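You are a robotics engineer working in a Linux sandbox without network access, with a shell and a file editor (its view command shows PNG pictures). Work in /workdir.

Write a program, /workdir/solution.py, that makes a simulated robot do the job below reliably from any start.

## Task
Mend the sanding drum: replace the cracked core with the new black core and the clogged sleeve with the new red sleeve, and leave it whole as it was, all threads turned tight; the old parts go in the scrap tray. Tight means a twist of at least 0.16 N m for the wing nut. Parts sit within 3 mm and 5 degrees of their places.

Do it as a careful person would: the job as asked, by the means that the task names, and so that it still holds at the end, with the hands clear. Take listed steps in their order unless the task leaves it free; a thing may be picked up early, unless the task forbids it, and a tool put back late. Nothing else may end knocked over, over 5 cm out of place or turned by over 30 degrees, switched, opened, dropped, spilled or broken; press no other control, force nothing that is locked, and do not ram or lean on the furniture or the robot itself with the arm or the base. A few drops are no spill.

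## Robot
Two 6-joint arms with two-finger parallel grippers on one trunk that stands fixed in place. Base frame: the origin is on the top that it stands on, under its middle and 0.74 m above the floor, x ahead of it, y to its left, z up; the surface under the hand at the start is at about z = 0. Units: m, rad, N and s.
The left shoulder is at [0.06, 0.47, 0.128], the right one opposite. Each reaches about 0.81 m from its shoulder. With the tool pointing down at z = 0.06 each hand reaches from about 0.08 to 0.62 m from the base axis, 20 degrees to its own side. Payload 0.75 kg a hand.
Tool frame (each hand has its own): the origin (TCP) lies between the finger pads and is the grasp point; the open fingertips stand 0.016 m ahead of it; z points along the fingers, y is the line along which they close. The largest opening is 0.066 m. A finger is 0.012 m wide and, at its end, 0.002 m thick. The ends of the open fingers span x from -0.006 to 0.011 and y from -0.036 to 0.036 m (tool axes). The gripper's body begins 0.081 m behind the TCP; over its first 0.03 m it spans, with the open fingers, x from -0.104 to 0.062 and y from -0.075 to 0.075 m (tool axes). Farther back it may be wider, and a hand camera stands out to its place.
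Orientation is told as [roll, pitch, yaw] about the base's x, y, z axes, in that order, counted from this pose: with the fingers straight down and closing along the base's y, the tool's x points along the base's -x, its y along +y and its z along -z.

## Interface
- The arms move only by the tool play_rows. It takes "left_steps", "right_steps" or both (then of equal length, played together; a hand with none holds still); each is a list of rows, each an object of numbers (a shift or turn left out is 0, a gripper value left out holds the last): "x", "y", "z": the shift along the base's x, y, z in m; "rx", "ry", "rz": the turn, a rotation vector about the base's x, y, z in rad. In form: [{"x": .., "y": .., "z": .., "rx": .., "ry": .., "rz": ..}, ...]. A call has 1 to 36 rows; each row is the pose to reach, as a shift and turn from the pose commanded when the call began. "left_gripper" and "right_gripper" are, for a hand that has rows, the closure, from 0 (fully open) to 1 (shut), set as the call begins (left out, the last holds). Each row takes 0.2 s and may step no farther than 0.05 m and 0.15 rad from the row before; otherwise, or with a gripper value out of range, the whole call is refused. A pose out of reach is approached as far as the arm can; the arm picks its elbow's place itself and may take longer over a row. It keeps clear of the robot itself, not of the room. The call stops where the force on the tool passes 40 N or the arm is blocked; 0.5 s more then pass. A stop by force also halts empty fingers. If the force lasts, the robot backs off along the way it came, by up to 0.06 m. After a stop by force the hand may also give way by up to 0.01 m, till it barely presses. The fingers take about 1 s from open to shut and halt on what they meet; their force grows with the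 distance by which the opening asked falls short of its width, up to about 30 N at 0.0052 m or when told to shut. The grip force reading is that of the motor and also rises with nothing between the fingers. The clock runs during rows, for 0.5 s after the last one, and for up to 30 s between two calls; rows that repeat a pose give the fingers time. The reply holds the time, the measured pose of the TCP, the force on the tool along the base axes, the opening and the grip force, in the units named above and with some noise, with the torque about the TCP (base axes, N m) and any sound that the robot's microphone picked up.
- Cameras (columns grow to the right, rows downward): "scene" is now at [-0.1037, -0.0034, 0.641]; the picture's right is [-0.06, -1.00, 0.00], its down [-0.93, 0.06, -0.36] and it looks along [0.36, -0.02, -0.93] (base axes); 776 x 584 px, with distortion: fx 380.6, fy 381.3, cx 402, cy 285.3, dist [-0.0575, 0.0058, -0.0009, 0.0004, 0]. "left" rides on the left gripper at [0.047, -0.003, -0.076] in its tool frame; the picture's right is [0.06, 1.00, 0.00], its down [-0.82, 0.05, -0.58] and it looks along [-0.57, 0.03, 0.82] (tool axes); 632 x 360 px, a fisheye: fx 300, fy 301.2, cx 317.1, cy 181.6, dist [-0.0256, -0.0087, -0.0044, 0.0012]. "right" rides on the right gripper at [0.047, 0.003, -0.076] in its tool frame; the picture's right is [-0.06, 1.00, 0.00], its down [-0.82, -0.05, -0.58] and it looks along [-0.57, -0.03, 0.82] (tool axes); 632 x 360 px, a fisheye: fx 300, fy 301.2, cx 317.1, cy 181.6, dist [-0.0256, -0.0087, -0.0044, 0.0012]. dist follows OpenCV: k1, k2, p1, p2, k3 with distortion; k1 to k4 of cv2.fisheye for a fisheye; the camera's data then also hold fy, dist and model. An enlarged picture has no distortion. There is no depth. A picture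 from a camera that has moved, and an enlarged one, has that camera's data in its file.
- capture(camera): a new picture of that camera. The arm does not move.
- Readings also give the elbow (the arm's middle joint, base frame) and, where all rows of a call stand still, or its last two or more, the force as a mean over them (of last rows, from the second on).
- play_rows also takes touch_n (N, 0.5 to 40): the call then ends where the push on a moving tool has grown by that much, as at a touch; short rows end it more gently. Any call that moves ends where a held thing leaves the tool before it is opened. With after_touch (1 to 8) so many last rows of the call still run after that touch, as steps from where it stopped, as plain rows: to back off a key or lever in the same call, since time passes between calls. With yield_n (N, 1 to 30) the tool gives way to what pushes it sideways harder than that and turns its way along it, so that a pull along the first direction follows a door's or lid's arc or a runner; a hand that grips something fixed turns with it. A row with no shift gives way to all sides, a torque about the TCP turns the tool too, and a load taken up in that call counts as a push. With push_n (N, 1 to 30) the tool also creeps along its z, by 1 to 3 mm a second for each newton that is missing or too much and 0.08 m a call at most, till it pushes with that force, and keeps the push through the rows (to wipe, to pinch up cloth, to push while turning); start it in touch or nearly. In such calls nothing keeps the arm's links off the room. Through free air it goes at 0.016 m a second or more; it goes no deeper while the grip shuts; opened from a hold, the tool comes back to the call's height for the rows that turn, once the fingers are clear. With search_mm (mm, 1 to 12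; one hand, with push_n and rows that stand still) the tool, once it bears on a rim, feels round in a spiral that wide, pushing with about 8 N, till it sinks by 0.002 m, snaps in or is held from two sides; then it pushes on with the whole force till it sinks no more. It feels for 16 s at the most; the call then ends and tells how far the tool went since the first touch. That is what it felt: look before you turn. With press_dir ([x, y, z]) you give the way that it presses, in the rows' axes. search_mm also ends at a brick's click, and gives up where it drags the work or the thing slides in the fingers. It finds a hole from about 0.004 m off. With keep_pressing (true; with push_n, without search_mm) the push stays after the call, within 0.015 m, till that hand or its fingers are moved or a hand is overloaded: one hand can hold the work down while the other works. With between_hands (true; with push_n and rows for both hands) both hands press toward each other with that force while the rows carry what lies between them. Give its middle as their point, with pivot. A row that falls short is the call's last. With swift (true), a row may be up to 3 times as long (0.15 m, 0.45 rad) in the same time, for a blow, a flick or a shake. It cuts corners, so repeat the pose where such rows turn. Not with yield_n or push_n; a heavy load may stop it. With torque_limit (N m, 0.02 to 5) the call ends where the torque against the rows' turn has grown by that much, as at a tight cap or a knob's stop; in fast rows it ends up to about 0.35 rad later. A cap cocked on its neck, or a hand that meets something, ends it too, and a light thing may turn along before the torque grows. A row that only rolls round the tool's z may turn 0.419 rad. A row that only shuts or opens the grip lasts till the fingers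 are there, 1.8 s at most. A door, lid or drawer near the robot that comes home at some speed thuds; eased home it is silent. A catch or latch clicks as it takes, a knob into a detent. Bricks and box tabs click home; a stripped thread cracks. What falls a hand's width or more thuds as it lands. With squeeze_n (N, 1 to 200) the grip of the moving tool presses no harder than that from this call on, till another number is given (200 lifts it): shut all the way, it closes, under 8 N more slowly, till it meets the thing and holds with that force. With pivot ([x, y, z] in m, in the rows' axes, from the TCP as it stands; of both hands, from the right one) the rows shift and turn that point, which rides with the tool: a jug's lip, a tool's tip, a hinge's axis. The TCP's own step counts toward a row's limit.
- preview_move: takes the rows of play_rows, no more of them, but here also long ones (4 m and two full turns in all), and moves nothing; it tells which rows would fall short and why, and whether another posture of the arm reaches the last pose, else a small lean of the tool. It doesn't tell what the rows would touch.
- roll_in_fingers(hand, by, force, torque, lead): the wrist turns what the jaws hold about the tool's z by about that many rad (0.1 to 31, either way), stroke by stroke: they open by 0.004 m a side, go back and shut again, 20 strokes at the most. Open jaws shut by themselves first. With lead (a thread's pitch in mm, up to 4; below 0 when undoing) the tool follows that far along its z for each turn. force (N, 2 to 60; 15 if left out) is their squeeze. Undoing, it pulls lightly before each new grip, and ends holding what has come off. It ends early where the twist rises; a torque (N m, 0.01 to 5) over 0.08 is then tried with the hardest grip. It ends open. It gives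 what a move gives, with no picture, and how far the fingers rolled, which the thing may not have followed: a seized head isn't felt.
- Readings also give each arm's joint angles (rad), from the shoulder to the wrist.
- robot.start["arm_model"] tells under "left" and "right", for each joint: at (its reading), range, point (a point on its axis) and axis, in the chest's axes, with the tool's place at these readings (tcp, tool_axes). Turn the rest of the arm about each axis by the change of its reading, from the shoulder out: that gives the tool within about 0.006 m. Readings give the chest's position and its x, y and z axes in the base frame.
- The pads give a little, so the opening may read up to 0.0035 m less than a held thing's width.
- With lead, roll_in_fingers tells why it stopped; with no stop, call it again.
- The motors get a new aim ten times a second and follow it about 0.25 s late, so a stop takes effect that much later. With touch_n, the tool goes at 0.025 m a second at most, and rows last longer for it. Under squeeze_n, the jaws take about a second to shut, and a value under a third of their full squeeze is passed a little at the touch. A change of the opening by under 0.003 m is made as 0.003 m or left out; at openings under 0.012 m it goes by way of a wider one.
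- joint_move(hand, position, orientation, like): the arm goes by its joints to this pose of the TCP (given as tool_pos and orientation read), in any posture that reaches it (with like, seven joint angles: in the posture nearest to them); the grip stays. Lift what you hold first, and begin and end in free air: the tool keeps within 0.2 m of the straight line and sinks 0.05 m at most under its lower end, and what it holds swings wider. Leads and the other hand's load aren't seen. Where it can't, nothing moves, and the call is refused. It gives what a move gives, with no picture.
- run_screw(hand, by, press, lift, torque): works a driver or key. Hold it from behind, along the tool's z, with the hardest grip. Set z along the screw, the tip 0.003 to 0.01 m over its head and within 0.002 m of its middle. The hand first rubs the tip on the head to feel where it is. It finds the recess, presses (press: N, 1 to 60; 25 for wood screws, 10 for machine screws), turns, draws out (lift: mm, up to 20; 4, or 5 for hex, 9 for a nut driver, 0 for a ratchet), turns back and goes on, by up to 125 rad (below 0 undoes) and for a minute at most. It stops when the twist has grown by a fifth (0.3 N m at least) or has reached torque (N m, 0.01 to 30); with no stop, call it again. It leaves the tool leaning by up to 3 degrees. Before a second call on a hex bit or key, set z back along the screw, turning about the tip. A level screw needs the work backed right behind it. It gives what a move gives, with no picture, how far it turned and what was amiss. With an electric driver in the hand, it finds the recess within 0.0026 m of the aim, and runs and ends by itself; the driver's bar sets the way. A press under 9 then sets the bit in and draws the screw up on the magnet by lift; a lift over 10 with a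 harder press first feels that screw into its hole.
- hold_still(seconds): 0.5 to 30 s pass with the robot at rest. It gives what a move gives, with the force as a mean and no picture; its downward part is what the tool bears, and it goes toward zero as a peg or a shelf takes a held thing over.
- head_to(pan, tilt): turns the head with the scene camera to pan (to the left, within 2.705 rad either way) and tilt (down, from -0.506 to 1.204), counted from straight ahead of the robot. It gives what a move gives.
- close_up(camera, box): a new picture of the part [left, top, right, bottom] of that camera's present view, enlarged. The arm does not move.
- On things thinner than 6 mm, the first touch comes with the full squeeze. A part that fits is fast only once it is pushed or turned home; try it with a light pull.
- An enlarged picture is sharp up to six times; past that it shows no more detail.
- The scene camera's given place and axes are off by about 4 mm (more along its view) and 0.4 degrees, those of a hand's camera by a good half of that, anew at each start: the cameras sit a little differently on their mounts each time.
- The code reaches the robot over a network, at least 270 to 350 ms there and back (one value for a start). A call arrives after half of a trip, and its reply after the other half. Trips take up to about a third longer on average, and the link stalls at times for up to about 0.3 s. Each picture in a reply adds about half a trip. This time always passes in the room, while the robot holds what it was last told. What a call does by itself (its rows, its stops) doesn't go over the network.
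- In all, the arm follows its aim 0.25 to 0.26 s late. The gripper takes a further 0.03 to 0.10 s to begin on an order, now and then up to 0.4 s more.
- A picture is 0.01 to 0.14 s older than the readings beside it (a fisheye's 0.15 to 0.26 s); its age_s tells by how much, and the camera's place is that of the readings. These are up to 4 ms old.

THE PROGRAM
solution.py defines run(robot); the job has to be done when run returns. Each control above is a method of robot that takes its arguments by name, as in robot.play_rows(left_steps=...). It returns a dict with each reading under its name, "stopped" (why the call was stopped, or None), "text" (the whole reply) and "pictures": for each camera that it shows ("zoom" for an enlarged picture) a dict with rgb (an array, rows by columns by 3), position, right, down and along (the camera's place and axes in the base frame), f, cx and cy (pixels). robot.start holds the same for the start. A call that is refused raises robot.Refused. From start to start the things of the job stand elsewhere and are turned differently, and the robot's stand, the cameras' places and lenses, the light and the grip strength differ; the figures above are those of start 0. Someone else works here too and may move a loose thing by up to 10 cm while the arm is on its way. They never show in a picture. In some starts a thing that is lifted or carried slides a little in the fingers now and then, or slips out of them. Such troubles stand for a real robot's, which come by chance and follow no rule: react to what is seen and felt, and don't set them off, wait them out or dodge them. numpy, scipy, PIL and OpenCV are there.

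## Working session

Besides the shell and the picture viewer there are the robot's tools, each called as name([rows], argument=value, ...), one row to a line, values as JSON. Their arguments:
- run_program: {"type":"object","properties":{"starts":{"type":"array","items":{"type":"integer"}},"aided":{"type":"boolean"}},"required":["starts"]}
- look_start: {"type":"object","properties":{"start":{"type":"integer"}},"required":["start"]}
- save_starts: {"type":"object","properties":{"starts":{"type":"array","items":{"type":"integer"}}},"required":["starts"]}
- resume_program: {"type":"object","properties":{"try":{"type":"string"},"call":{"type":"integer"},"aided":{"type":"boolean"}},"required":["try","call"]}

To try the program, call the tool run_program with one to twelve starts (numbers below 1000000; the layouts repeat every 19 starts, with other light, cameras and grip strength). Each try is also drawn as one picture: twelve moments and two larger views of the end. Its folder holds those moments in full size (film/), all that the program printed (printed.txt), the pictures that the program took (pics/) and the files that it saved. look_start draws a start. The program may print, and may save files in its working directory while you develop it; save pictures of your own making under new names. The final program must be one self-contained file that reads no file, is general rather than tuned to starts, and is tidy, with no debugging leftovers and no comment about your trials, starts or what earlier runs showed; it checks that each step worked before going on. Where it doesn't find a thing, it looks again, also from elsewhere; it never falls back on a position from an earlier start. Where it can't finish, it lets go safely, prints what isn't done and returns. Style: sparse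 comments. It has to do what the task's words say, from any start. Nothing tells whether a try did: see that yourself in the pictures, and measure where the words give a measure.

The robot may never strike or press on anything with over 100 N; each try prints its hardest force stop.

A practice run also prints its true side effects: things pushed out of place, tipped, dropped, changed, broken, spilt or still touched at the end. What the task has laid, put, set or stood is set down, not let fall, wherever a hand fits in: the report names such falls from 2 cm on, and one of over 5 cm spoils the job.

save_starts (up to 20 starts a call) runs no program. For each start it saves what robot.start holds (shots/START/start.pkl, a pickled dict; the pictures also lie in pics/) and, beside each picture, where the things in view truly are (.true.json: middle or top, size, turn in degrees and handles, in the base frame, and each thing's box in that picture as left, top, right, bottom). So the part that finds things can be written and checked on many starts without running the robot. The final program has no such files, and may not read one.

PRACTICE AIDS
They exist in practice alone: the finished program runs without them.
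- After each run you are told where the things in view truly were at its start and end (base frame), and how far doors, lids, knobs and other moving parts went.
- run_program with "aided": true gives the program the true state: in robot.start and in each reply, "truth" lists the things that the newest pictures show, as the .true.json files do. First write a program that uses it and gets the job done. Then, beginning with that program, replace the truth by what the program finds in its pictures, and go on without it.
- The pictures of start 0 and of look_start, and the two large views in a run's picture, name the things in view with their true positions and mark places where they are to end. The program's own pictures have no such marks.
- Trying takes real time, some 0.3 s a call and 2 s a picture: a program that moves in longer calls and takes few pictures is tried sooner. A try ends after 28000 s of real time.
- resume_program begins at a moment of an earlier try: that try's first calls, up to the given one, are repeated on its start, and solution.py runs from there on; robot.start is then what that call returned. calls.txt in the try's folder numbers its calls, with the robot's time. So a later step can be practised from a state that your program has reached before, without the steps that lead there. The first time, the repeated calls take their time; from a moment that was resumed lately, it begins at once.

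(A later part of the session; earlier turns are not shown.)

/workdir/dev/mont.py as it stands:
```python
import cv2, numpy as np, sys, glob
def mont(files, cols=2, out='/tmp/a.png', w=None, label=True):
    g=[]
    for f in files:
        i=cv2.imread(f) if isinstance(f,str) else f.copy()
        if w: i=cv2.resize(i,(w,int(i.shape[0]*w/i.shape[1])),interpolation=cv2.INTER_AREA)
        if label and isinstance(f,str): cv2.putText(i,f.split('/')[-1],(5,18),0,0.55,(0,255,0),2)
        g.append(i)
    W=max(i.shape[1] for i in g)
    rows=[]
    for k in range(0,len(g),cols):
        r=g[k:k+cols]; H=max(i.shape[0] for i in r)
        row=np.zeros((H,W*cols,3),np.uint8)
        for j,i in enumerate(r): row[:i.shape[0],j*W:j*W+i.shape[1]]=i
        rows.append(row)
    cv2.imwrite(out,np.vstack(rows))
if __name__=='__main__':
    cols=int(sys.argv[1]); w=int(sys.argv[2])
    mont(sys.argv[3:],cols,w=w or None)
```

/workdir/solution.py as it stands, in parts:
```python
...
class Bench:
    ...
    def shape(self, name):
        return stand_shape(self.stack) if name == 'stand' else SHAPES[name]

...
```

View /workdir/runs/064_start2003/film.png

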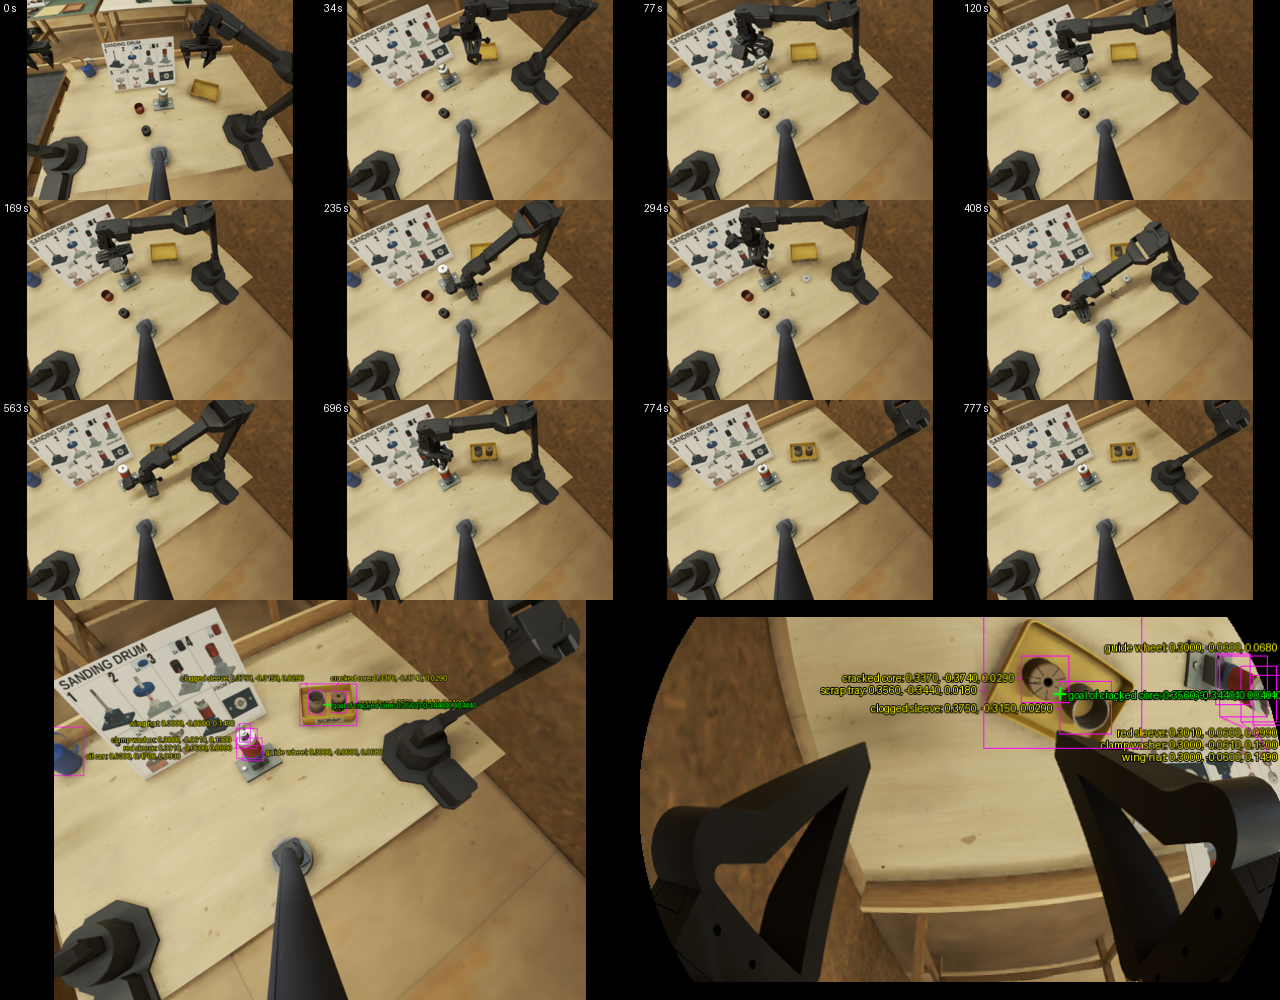

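View /workdir/runs/064_start2056/film.png

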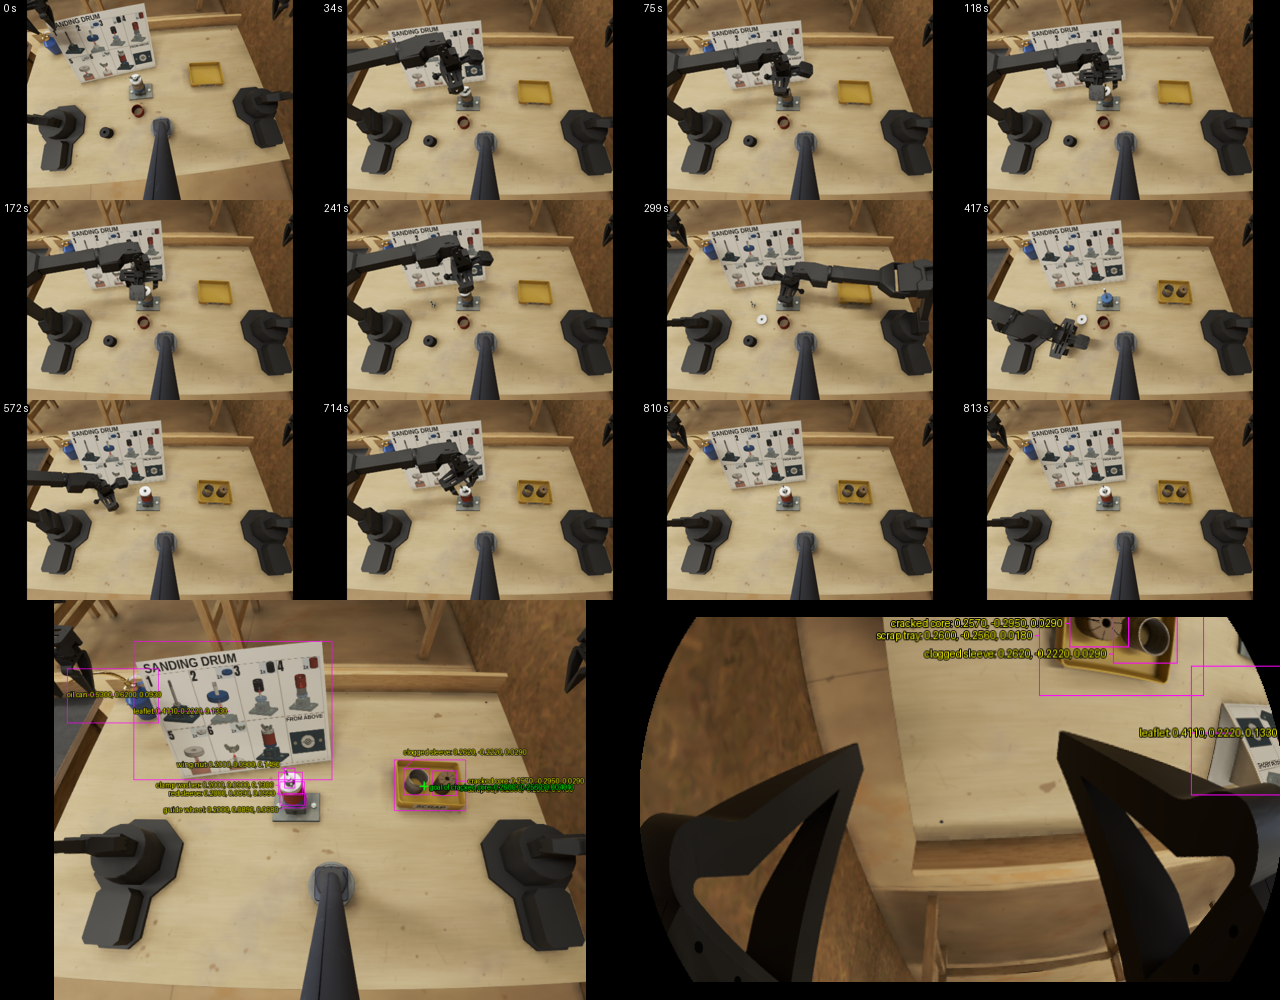

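```bash
cd /workdir; for s in 2003 2056; do ls runs/064_start$s/pics/*.png | tail -16 | tr '\n' ' '; echo; done; cd dev; python3 mont.py 6 210 $(ls ../runs/064_start2003/pics/*.png | tail -19 | head -12) $(ls ../runs/064_start2056/pics/*.png | tail -19 | head -12)
```

```text
runs/064_start2003/pics/315_zoom.png runs/064_start2003/pics/317_zoom.png runs/064_start2003/pics/329_zoom.png runs/064_start2003/pics/343_zoom.png runs/064_start2003/pics/347_zoom.png runs/064_start2003/pics/349_zoom.png runs/064_start2003/pics/361_zoom.png runs/064_start2003/pics/375_zoom.png runs/064_start2003/pics/377_zoom.png runs/064_start2003/pics/441_zoom.png runs/064_start2003/pics/444_scene.png runs/064_start2003/pics/446_scene.png runs/064_start2003/pics/447_scene.png runs/064_start2003/pics/448_zoom.png runs/064_start2003/pics/449_scene.png runs/064_start2003/pics/450_zoom.png 
runs/064_start2056/pics/301_zoom.png runs/064_start2056/pics/306_zoom.png runs/064_start2056/pics/308_zoom.png runs/064_start2056/pics/320_zoom.png runs/064_start2056/pics/335_zoom.png runs/064_start2056/pics/339_zoom.png runs/064_start2056/pics/341_zoom.png runs/064_start2056/pics/353_zoom.png runs/064_start2056/pics/364_zoom.png runs/064_start2056/pics/366_zoom.png runs/064_start2056/pics/433_zoom.png runs/064_start2056/pics/436_scene.png runs/064_start2056/pics/437_scene.png runs/064_start2056/pics/438_zoom.png runs/064_start2056/pics/439_scene.png runs/064_start2056/pics/440_zoom.png 
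```

View /tmp/a.png

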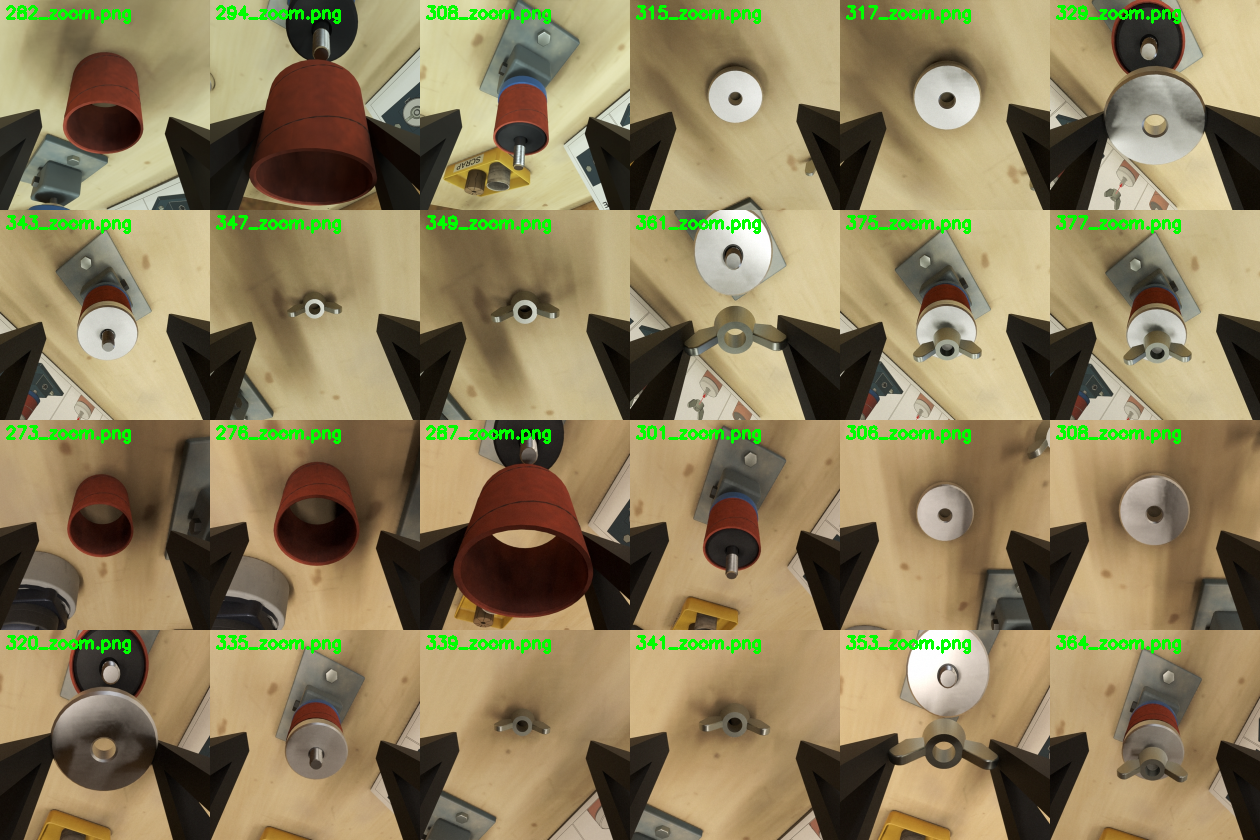

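run_program(starts=[172,173,174,175,176,177,178,179,180,181,182,183])

```text
start 172: the program ran to its end; ended at 792 s after 420 calls; force stops 0; side effects: none; picture: runs/065_start172/film.png
truly, at the start (base frame, m): guide wheel middle [0.3, 0.09, 0.068], turned -90.0 degrees; black core middle [0.197, 0.394, 0.025], turned 142.0 degrees; red sleeve middle [0.212, 0.269, 0.025], turned 114.0 degrees; clamp washer middle [0.3, 0.09, 0.13], turned -90.0 degrees; wing nut middle [0.3, 0.09, 0.149], turned -90.0 degrees; clogged sleeve middle [0.3, 0.09, 0.099], turned -90.0 degrees; scrap tray top [0.167, -0.215, 0.004], turned -93.0 degrees; scrap tray middle [0.167, -0.215, 0.018], turned -93.0 degrees; oil can middle [0.63, 0.62, 0.093], turned -60.0 degrees
truly, at the end (base frame, m): guide wheel middle [0.3, 0.09, 0.068], turned -90.0 degrees; black core middle [0.3, 0.089, 0.099], turned 85.0 degrees; red sleeve middle [0.3, 0.089, 0.099], turned 110.0 degrees; clamp washer middle [0.3, 0.09, 0.13], turned -91.0 degrees; wing nut middle [0.3, 0.09, 0.149], turned 35.0 degrees; cracked core middle [0.188, -0.179, 0.029], turned 153.0 degrees; clogged sleeve middle [0.186, -0.243, 0.029], turned -73.0 degrees; scrap tray top [0.167, -0.215, 0.004], turned -93.0 degrees; scrap tray middle [0.167, -0.215, 0.018], turned -93.0 degrees
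Trying again: the clogged sleeve has moved.
The sanding drum is mended.

start 173: the program ran to its end; ended at 846 s after 450 calls; force stops 0; side effects: none; picture: runs/065_start173/film.png
truly, at the start (base frame, m): guide wheel middle [0.3, 0.09, 0.068], turned -90.0 degrees; black core middle [0.406, 0.124, 0.025], turned -120.0 degrees; red sleeve middle [0.32, 0.251, 0.025], turned -37.0 degrees; clamp washer middle [0.3, 0.09, 0.13], turned -90.0 degrees; wing nut middle [0.3, 0.09, 0.149], turned -90.0 degrees; clogged sleeve middle [0.3, 0.09, 0.099], turned -90.0 degrees; scrap tray top [0.368, -0.098, 0.004], turned -62.0 degrees; leaflet middle [0.622, 0.151, 0.133], turned -89.0 degrees; scrap tray middle [0.368, -0.098, 0.018], turned -62.0 degrees
truly, at the end (base frame, m): guide wheel middle [0.3, 0.09, 0.068], turned -90.0 degrees; black core middle [0.3, 0.09, 0.099], turned -163.0 degrees; red sleeve middle [0.299, 0.091, 0.099], turned -53.0 degrees; clamp washer middle [0.3, 0.09, 0.13], turned -93.0 degrees; wing nut middle [0.3, 0.09, 0.149], turned 30.0 degrees; cracked core middle [0.386, -0.132, 0.029], turned -41.0 degrees; clogged sleeve middle [0.352, -0.068, 0.029], turned -95.0 degrees; scrap tray top [0.369, -0.098, 0.004], turned -62.0 degrees
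Trying again: the washer has left the fingers.
Trying again: the washer has left the fingers.
The sanding drum is mended.

start 174: the program ran to its end; ended at 751 s after 369 calls; force stops 0; side effects: none; picture: runs/065_start174/film.png
truly, at the start (base frame, m): guide wheel middle [0.15, 0.09, 0.068], turned -90.0 degrees; black core middle [0.201, 0.234, 0.025], turned -144.0 degrees; red sleeve middle [0.046, 0.127, 0.025], turned 147.0 degrees; clamp washer middle [0.15, 0.09, 0.13], turned -90.0 degrees; wing nut middle [0.15, 0.09, 0.149], turned -90.0 degrees; clogged sleeve middle [0.15, 0.09, 0.099], turned -90.0 degrees; scrap tray top [0.186, -0.256, 0.004], turned -60.0 degrees; leaflet middle [0.434, 0.216, 0.133], turned -84.0 degrees; scrap tray middle [0.186, -0.256, 0.018], turned -60.0 degrees
truly, at the end (base frame, m): guide wheel middle [0.15, 0.09, 0.068], turned -91.0 degrees; black core middle [0.15, 0.09, 0.099], turned -162.0 degrees; red sleeve middle [0.15, 0.089, 0.099], turned 133.0 degrees; clamp washer middle [0.15, 0.09, 0.13], turned -92.0 degrees; wing nut middle [0.15, 0.09, 0.149], turned -164.0 degrees; cracked core middle [0.206, -0.287, 0.029], turned -82.0 degrees; clogged sleeve middle [0.171, -0.224, 0.029], turned -121.0 degrees; scrap tray top [0.187, -0.254, 0.004], turned -60.0 degrees; oil can middle [0.48, 0.62, 0.093], turned -60.0 degrees; leaflet middle [0.434, 0.216, 0.133], turned -84.0 degrees; scrap tray middle [0.187, -0.254, 0.018], turned -60.0 degrees
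The sanding drum is mended.

start 175: the program ran to its end; ended at 859 s after 413 calls; force stops 0; side effects: none; picture: runs/065_start175/film.png
truly, at the start (base frame, m): guide wheel middle [0.2, 0.09, 0.068], turned -90.0 degrees; black core middle [0.005, 0.248, 0.025], turned 39.0 degrees; red sleeve middle [0.092, 0.104, 0.025], turned 59.0 degrees; clamp washer middle [0.2, 0.09, 0.13], turned -90.0 degrees; wing nut middle [0.2, 0.09, 0.149], turned -90.0 degrees; clogged sleeve middle [0.2, 0.09, 0.099], turned -90.0 degrees; scrap tray top [0.259, -0.258, 0.004], turned -93.0 degrees; leaflet middle [0.411, 0.222, 0.133], turned -82.0 degrees; scrap tray middle [0.259, -0.258, 0.018], turned -93.0 degrees; oil can middle [0.53, 0.62, 0.093], turned -60.0 degrees
truly, at the end (base frame, m): guide wheel middle [0.2, 0.09, 0.068], turned -87.0 degrees; red sleeve middle [0.2, 0.089, 0.099], turned 75.0 degrees; clamp washer middle [0.2, 0.089, 0.13], turned -85.0 degrees; wing nut middle [0.2, 0.09, 0.149], turned 17.0 degrees; cracked core middle [0.256, -0.296, 0.029], turned -81.0 degrees; clogged sleeve middle [0.261, -0.219, 0.029], turned -74.0 degrees; scrap tray top [0.26, -0.256, 0.004], turned -93.0 degrees; leaflet middle [0.411, 0.222, 0.133], turned -82.0 degrees; scrap tray middle [0.26, -0.256, 0.018], turned -93.0 degrees; oil can middle [0.53, 0.62, 0.093], turned -60.0 degrees
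Trying again: the washer has left the fingers.
The sanding drum is mended.

start 176: the program ran to its end; ended at 802 s after 394 calls; force stops 0; side effects: none; picture: runs/065_start176/film.png
truly, at the start (base frame, m): guide wheel middle [0.25, 0.04, 0.068], turned -90.0 degrees; black core middle [0.203, 0.162, 0.025], turned -24.0 degrees; red sleeve middle [0.352, 0.354, 0.025], turned 63.0 degrees; clamp washer middle [0.25, 0.04, 0.13], turned -90.0 degrees; wing nut middle [0.25, 0.04, 0.149], turned -90.0 degrees; clogged sleeve middle [0.25, 0.04, 0.099], turned -90.0 degrees; scrap tray top [0.178, -0.221, 0.004], turned -114.0 degrees; scrap tray middle [0.178, -0.221, 0.018], turned -114.0 degrees
truly, at the end (base frame, m): guide wheel middle [0.25, 0.039, 0.068], turned -91.0 degrees; black core middle [0.25, 0.04, 0.099], turned -149.0 degrees; red sleeve middle [0.25, 0.039, 0.099], turned 19.0 degrees; clamp washer middle [0.25, 0.04, 0.13], turned -89.0 degrees; wing nut middle [0.25, 0.04, 0.149], turned -152.0 degrees; cracked core middle [0.162, -0.254, 0.029], turned -98.0 degrees; clogged sleeve middle [0.195, -0.184, 0.029], turned -96.0 degrees; scrap tray top [0.179, -0.22, 0.004], turned -115.0 degrees; oil can middle [0.58, 0.57, 0.093], turned -60.0 degrees; scrap tray middle [0.179, -0.22, 0.018], turned -115.0 degrees
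Trying again: the black core is not where it was.
The sanding drum is mended.

start 177: the program ran to its end; ended at 775 s after 377 calls; force stops 0; side effects: none; picture: runs/065_start177/film.png
truly, at the start (base frame, m): guide wheel middle [0.25, -0.06, 0.068], turned -90.0 degrees; black core middle [0.344, -0.062, 0.025], turned 26.0 degrees; red sleeve middle [0.16, 0.272, 0.025], turned -118.0 degrees; clamp washer middle [0.25, -0.06, 0.13], turned -90.0 degrees; wing nut middle [0.25, -0.06, 0.149], turned -90.0 degrees; clogged sleeve middle [0.25, -0.06, 0.099], turned -90.0 degrees; scrap tray top [0.326, -0.33, 0.004], turned -82.0 degrees; oil can middle [0.58, 0.47, 0.093], turned -60.0 degrees; scrap tray middle [0.326, -0.33, 0.018], turned -82.0 degrees; leaflet middle [0.561, 0.006, 0.133], turned -90.0 degrees
truly, at the end (base frame, m): guide wheel middle [0.25, -0.06, 0.068], turned -89.0 degrees; black core middle [0.25, -0.06, 0.099], turned 80.0 degrees; red sleeve middle [0.251, -0.06, 0.099], turned -126.0 degrees; clamp washer middle [0.25, -0.06, 0.13], turned -91.0 degrees; wing nut middle [0.25, -0.06, 0.149], turned -27.0 degrees; cracked core middle [0.331, -0.366, 0.029], turned -62.0 degrees; clogged sleeve middle [0.321, -0.295, 0.029], turned -79.0 degrees; scrap tray top [0.326, -0.33, 0.004], turned -82.0 degrees; scrap tray middle [0.326, -0.33, 0.018], turned -82.0 degrees; oil can middle [0.58, 0.47, 0.093], turned -60.0 degrees
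The sanding drum is mended.

start 178: the program ran to its end; ended at 802 s after 379 calls; force stops 0; side effects: none; picture: runs/065_start178/film.png
truly, at the start (base frame, m): guide wheel middle [0.25, 0.09, 0.068], turned -90.0 degrees; black core middle [0.321, 0.333, 0.025], turned -32.0 degrees; red sleeve middle [0.227, 0.25, 0.025], turned -161.0 degrees; clamp washer middle [0.25, 0.09, 0.13], turned -90.0 degrees; wing nut middle [0.25, 0.09, 0.149], turned -90.0 degrees; clogged sleeve middle [0.25, 0.09, 0.099], turned -90.0 degrees; scrap tray top [0.114, -0.188, 0.004], turned -118.0 degrees; leaflet middle [0.533, 0.208, 0.133], turned -80.0 degrees
truly, at the end (base frame, m): guide wheel middle [0.25, 0.089, 0.068], turned -91.0 degrees; black core middle [0.251, 0.09, 0.099], turned -69.0 degrees; red sleeve middle [0.251, 0.089, 0.099], turned -172.0 degrees; clamp washer middle [0.25, 0.09, 0.13], turned -90.0 degrees; wing nut middle [0.25, 0.09, 0.149], turned 32.0 degrees; cracked core middle [0.097, -0.222, 0.029], turned -95.0 degrees; clogged sleeve middle [0.13, -0.159, 0.029], turned -98.0 degrees; scrap tray top [0.114, -0.186, 0.004], turned -118.0 degrees; leaflet middle [0.533, 0.208, 0.133], turned -80.0 degrees; oil can middle [0.58, 0.62, 0.093], turned -60.0 degrees
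The sanding drum is mended.

start 179: the program ran to its end; ended at 817 s after 416 calls; force stops 0; side effects: none; picture: runs/065_start179/film.png
truly, at the start (base frame, m): guide wheel middle [0.3, -0.06, 0.068], turned -90.0 degrees; black core middle [0.135, 0.053, 0.025], turned -164.0 degrees; red sleeve middle [0.277, 0.086, 0.025], turned 94.0 degrees; clamp washer middle [0.3, -0.06, 0.13], turned -90.0 degrees; wing nut middle [0.3, -0.06, 0.149], turned -90.0 degrees; clogged sleeve middle [0.3, -0.06, 0.099], turned -90.0 degrees; scrap tray top [0.356, -0.344, 0.004], turned -118.0 degrees; scrap tray middle [0.356, -0.344, 0.018], turned -118.0 degrees; leaflet middle [0.542, 0.044, 0.133], turned -89.0 degrees; oil can middle [0.63, 0.47, 0.093], turned -60.0 degrees
truly, at the end (base frame, m): guide wheel middle [0.3, -0.059, 0.068], turned -90.0 degrees; black core middle [0.3, -0.06, 0.099], turned 137.0 degrees; red sleeve middle [0.301, -0.059, 0.099], turned 70.0 degrees; clamp washer middle [0.3, -0.06, 0.13], turned -99.0 degrees; wing nut middle [0.3, -0.06, 0.149], turned -28.0 degrees; cracked core middle [0.338, -0.375, 0.029], turned -87.0 degrees; clogged sleeve middle [0.374, -0.313, 0.029], turned -92.0 degrees; scrap tray top [0.356, -0.344, 0.004], turned -118.0 degrees; scrap tray middle [0.356, -0.344, 0.018], turned -118.0 degrees; oil can middle [0.63, 0.47, 0.093], turned -60.0 degrees
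Trying again: the black core has shifted in the fingers.
The sanding drum is mended.

start 180: the program ran to its end; ended at 797 s after 396 calls; force stops 0; side effects: none; picture: runs/065_start180/film.png
truly, at the start (base frame, m): guide wheel middle [0.25, 0.04, 0.068], turned -90.0 degrees; black core middle [0.131, -0.012, 0.025], turned 65.0 degrees; red sleeve middle [0.299, 0.21, 0.025], turned -87.0 degrees; clamp washer middle [0.25, 0.04, 0.13], turned -90.0 degrees; wing nut middle [0.25, 0.04, 0.149], turned -90.0 degrees; clogged sleeve middle [0.25, 0.04, 0.099], turned -90.0 degrees; scrap tray top [0.224, -0.226, 0.004], turned -85.0 degrees; leaflet middle [0.5, 0.057, 0.133], turned -84.0 degrees; scrap tray middle [0.224, -0.226, 0.018], turned -85.0 degrees
truly, at the end (base frame, m): guide wheel middle [0.249, 0.04, 0.068], turned -91.0 degrees; black core middle [0.25, 0.04, 0.099], turned 153.0 degrees; red sleeve middle [0.25, 0.04, 0.099], turned -110.0 degrees; clamp washer middle [0.249, 0.04, 0.13], turned -90.0 degrees; wing nut middle [0.25, 0.04, 0.149], turned 25.0 degrees; cracked core middle [0.228, -0.263, 0.029], turned -82.0 degrees; clogged sleeve middle [0.222, -0.188, 0.029], turned -70.0 degrees; scrap tray top [0.225, -0.225, 0.004], turned -85.0 degrees; scrap tray middle [0.225, -0.225, 0.018], turned -85.0 degrees; oil can middle [0.58, 0.57, 0.093], turned -60.0 degrees
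Trying again: the red sleeve is not where it was.
The sanding drum is mended.

start 181: the program ran to its end; ended at 858 s after 404 calls; force stops 0; side effects: none; picture: runs/065_start181/film.png
truly, at the start (base frame, m): guide wheel middle [0.3, 0.04, 0.068], turned -90.0 degrees; black core middle [0.247, 0.283, 0.025], turned 170.0 degrees; red sleeve middle [0.294, 0.157, 0.025], turned -171.0 degrees; clamp washer middle [0.3, 0.04, 0.13], turned -90.0 degrees; wing nut middle [0.3, 0.04, 0.149], turned -90.0 degrees; clogged sleeve middle [0.3, 0.04, 0.099], turned -90.0 degrees; scrap tray top [0.174, -0.149, 0.004], turned -79.0 degrees; leaflet middle [0.482, -0.078, 0.133], turned -89.0 degrees; scrap tray middle [0.174, -0.149, 0.018], turned -79.0 degrees
truly, at the end (base frame, m): guide wheel middle [0.3, 0.039, 0.068], turned -89.0 degrees; black core middle [0.3, 0.039, 0.099], turned 44.0 degrees; red sleeve middle [0.301, 0.039, 0.099], turned 138.0 degrees; clamp washer middle [0.3, 0.04, 0.13], turned -4.0 degrees; wing nut middle [0.3, 0.04, 0.149], turned -63.0 degrees; cracked core middle [0.183, -0.185, 0.029], turned -55.0 degrees; clogged sleeve middle [0.169, -0.108, 0.029], turned -39.0 degrees; scrap tray top [0.175, -0.148, 0.004], turned -79.0 degrees; oil can middle [0.63, 0.57, 0.093], turned -60.0 degrees
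The sanding drum is mended.

start 182: the program ran to its end; ended at 810 s after 407 calls; force stops 0; side effects: none; picture: runs/065_start182/film.png
truly, at the start (base frame, m): guide wheel middle [0.25, -0.06, 0.068], turned -90.0 degrees; black core middle [0.252, 0.289, 0.025], turned -172.0 degrees; red sleeve middle [0.208, 0.192, 0.025], turned -150.0 degrees; clamp washer middle [0.25, -0.06, 0.13], turned -90.0 degrees; wing nut middle [0.25, -0.06, 0.149], turned -90.0 degrees; clogged sleeve middle [0.25, -0.06, 0.099], turned -90.0 degrees; scrap tray top [0.187, -0.239, 0.004], turned -79.0 degrees; leaflet middle [0.446, -0.009, 0.133], turned -100.0 degrees; scrap tray middle [0.187, -0.239, 0.018], turned -79.0 degrees
truly, at the end (base frame, m): guide wheel middle [0.25, -0.061, 0.068], turned -91.0 degrees; black core middle [0.25, -0.06, 0.099], turned 125.0 degrees; red sleeve middle [0.25, -0.061, 0.099], turned -154.0 degrees; clamp washer middle [0.25, -0.06, 0.13], turned -89.0 degrees; wing nut middle [0.25, -0.06, 0.149], turned -23.0 degrees; cracked core middle [0.193, -0.27, 0.029], turned -56.0 degrees; clogged sleeve middle [0.178, -0.198, 0.029], turned -61.0 degrees; scrap tray top [0.187, -0.238, 0.004], turned -79.0 degrees; scrap tray middle [0.187, -0.238, 0.018], turned -79.0 degrees; oil can middle [0.58, 0.47, 0.093], turned -60.0 degrees
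Trying again: the black core has shifted in the fingers.
The sanding drum is mended.

start 183: the program ran to its end; ended at 770 s after 380 calls; force stops 0; side effects: none; picture: runs/065_start183/film.png
truly, at the start (base frame, m): guide wheel middle [0.3, 0.04, 0.068], turned -90.0 degrees; black core middle [0.194, 0.11, 0.025], turned 25.0 degrees; red sleeve middle [0.363, 0.177, 0.025], turned 21.0 degrees; clamp washer middle [0.3, 0.04, 0.13], turned -90.0 degrees; wing nut middle [0.3, 0.04, 0.149], turned -90.0 degrees; clogged sleeve middle [0.3, 0.04, 0.099], turned -90.0 degrees; scrap tray top [0.257, -0.167, 0.004], turned -86.0 degrees; scrap tray middle [0.257, -0.167, 0.018], turned -86.0 degrees; leaflet middle [0.548, 0.064, 0.133], turned -85.0 degrees
truly, at the end (base frame, m): guide wheel middle [0.3, 0.04, 0.068], turned -88.0 degrees; black core middle [0.3, 0.04, 0.099], turned 33.0 degrees; red sleeve middle [0.3, 0.041, 0.099], turned 2.0 degrees; clamp washer middle [0.301, 0.04, 0.13], turned -90.0 degrees; wing nut middle [0.3, 0.04, 0.149], turned 29.0 degrees; cracked core middle [0.26, -0.207, 0.029], turned -58.0 degrees; clogged sleeve middle [0.257, -0.13, 0.029], turned -109.0 degrees; scrap tray top [0.257, -0.166, 0.004], turned -86.0 degrees; scrap tray middle [0.257, -0.166, 0.018], turned -86.0 degrees; oil can middle [0.63, 0.57, 0.093], turned -60.0 degrees
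The sanding drum is mended.
```

```bash
cd /workdir/dev; F=""; for s in $(seq 172 183); do F="$F $(ls ../runs/065_start$s/pics/*_zoom.png | tail -3 | head -1) $(ls ../runs/065_start$s/pics/*_zoom.png | tail -1)"; done; python3 mont.py 8 160 $F; cp /tmp/a.png /tmp/ends.png
python3 mont.py 9 140 $(ls ../runs/065_start172/pics/*_zoom.png | sed -n 18,35p) $(ls ../runs/065_start175/pics/*_zoom.png | tail -20 | head -9); python3 - <<'E'
import cv2,numpy as np
a,b=cv2.imread('/tmp/ends.png'),cv2.imread('/tmp/a.png'); w=max(a.shape[1],b.shape[1])
cv2.imwrite('/tmp/a.png',np.vstack([np.pad(i,((0,12),(0,w-i.shape[1]),(0,0))) for i in (a,b)]))
E
cd /workdir; md5sum solution.py dev/old/final_064.py; grep -nE "open\(|truth|pickle|imwrite|imread|sleep|print\(|^import|^from|#" solution.py; python3 -m pyflakes solution.py 2>&1 | head
```

```text
93d68b67fbef4342da8aae065ec12489  solution.py
93d68b67fbef4342da8aae065ec12489  dev/old/final_064.py
2:import re
3:from contextlib import suppress
4:from functools import partial
5:from itertools import product
7:import cv2
8:import numpy as np
9:from scipy.optimize import least_squares
10:from scipy.spatial import cKDTree
11:from scipy.spatial.transform import Rotation
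114:# A shape is a list of convex pieces, from the top down: points, look of the edge, group for the coarse search.
135:# Size, height and colour of the patch that a thing makes on the bench.
142:# How a part may come to rest: lean of its axis, and roll about it.
536:# Opening on the part, height of the grip over its foot, reach of the fingertips past that, squeeze.
540:# Boxes round the open hand in its own axes: lowest and highest corner.
546:# The robot's own parts on the bench: the leaning post of its head, and the foot of an arm.
1386:                print(f'Trying again: {mishap}.')
1411:            print(f'Stopped, as {trouble}. Not done: ' + '; '.join(title for title, *_ in steps[i:]) + '.')
1413:    print('The sanding drum is mended.')
python3.13: No module named pyflakes
```

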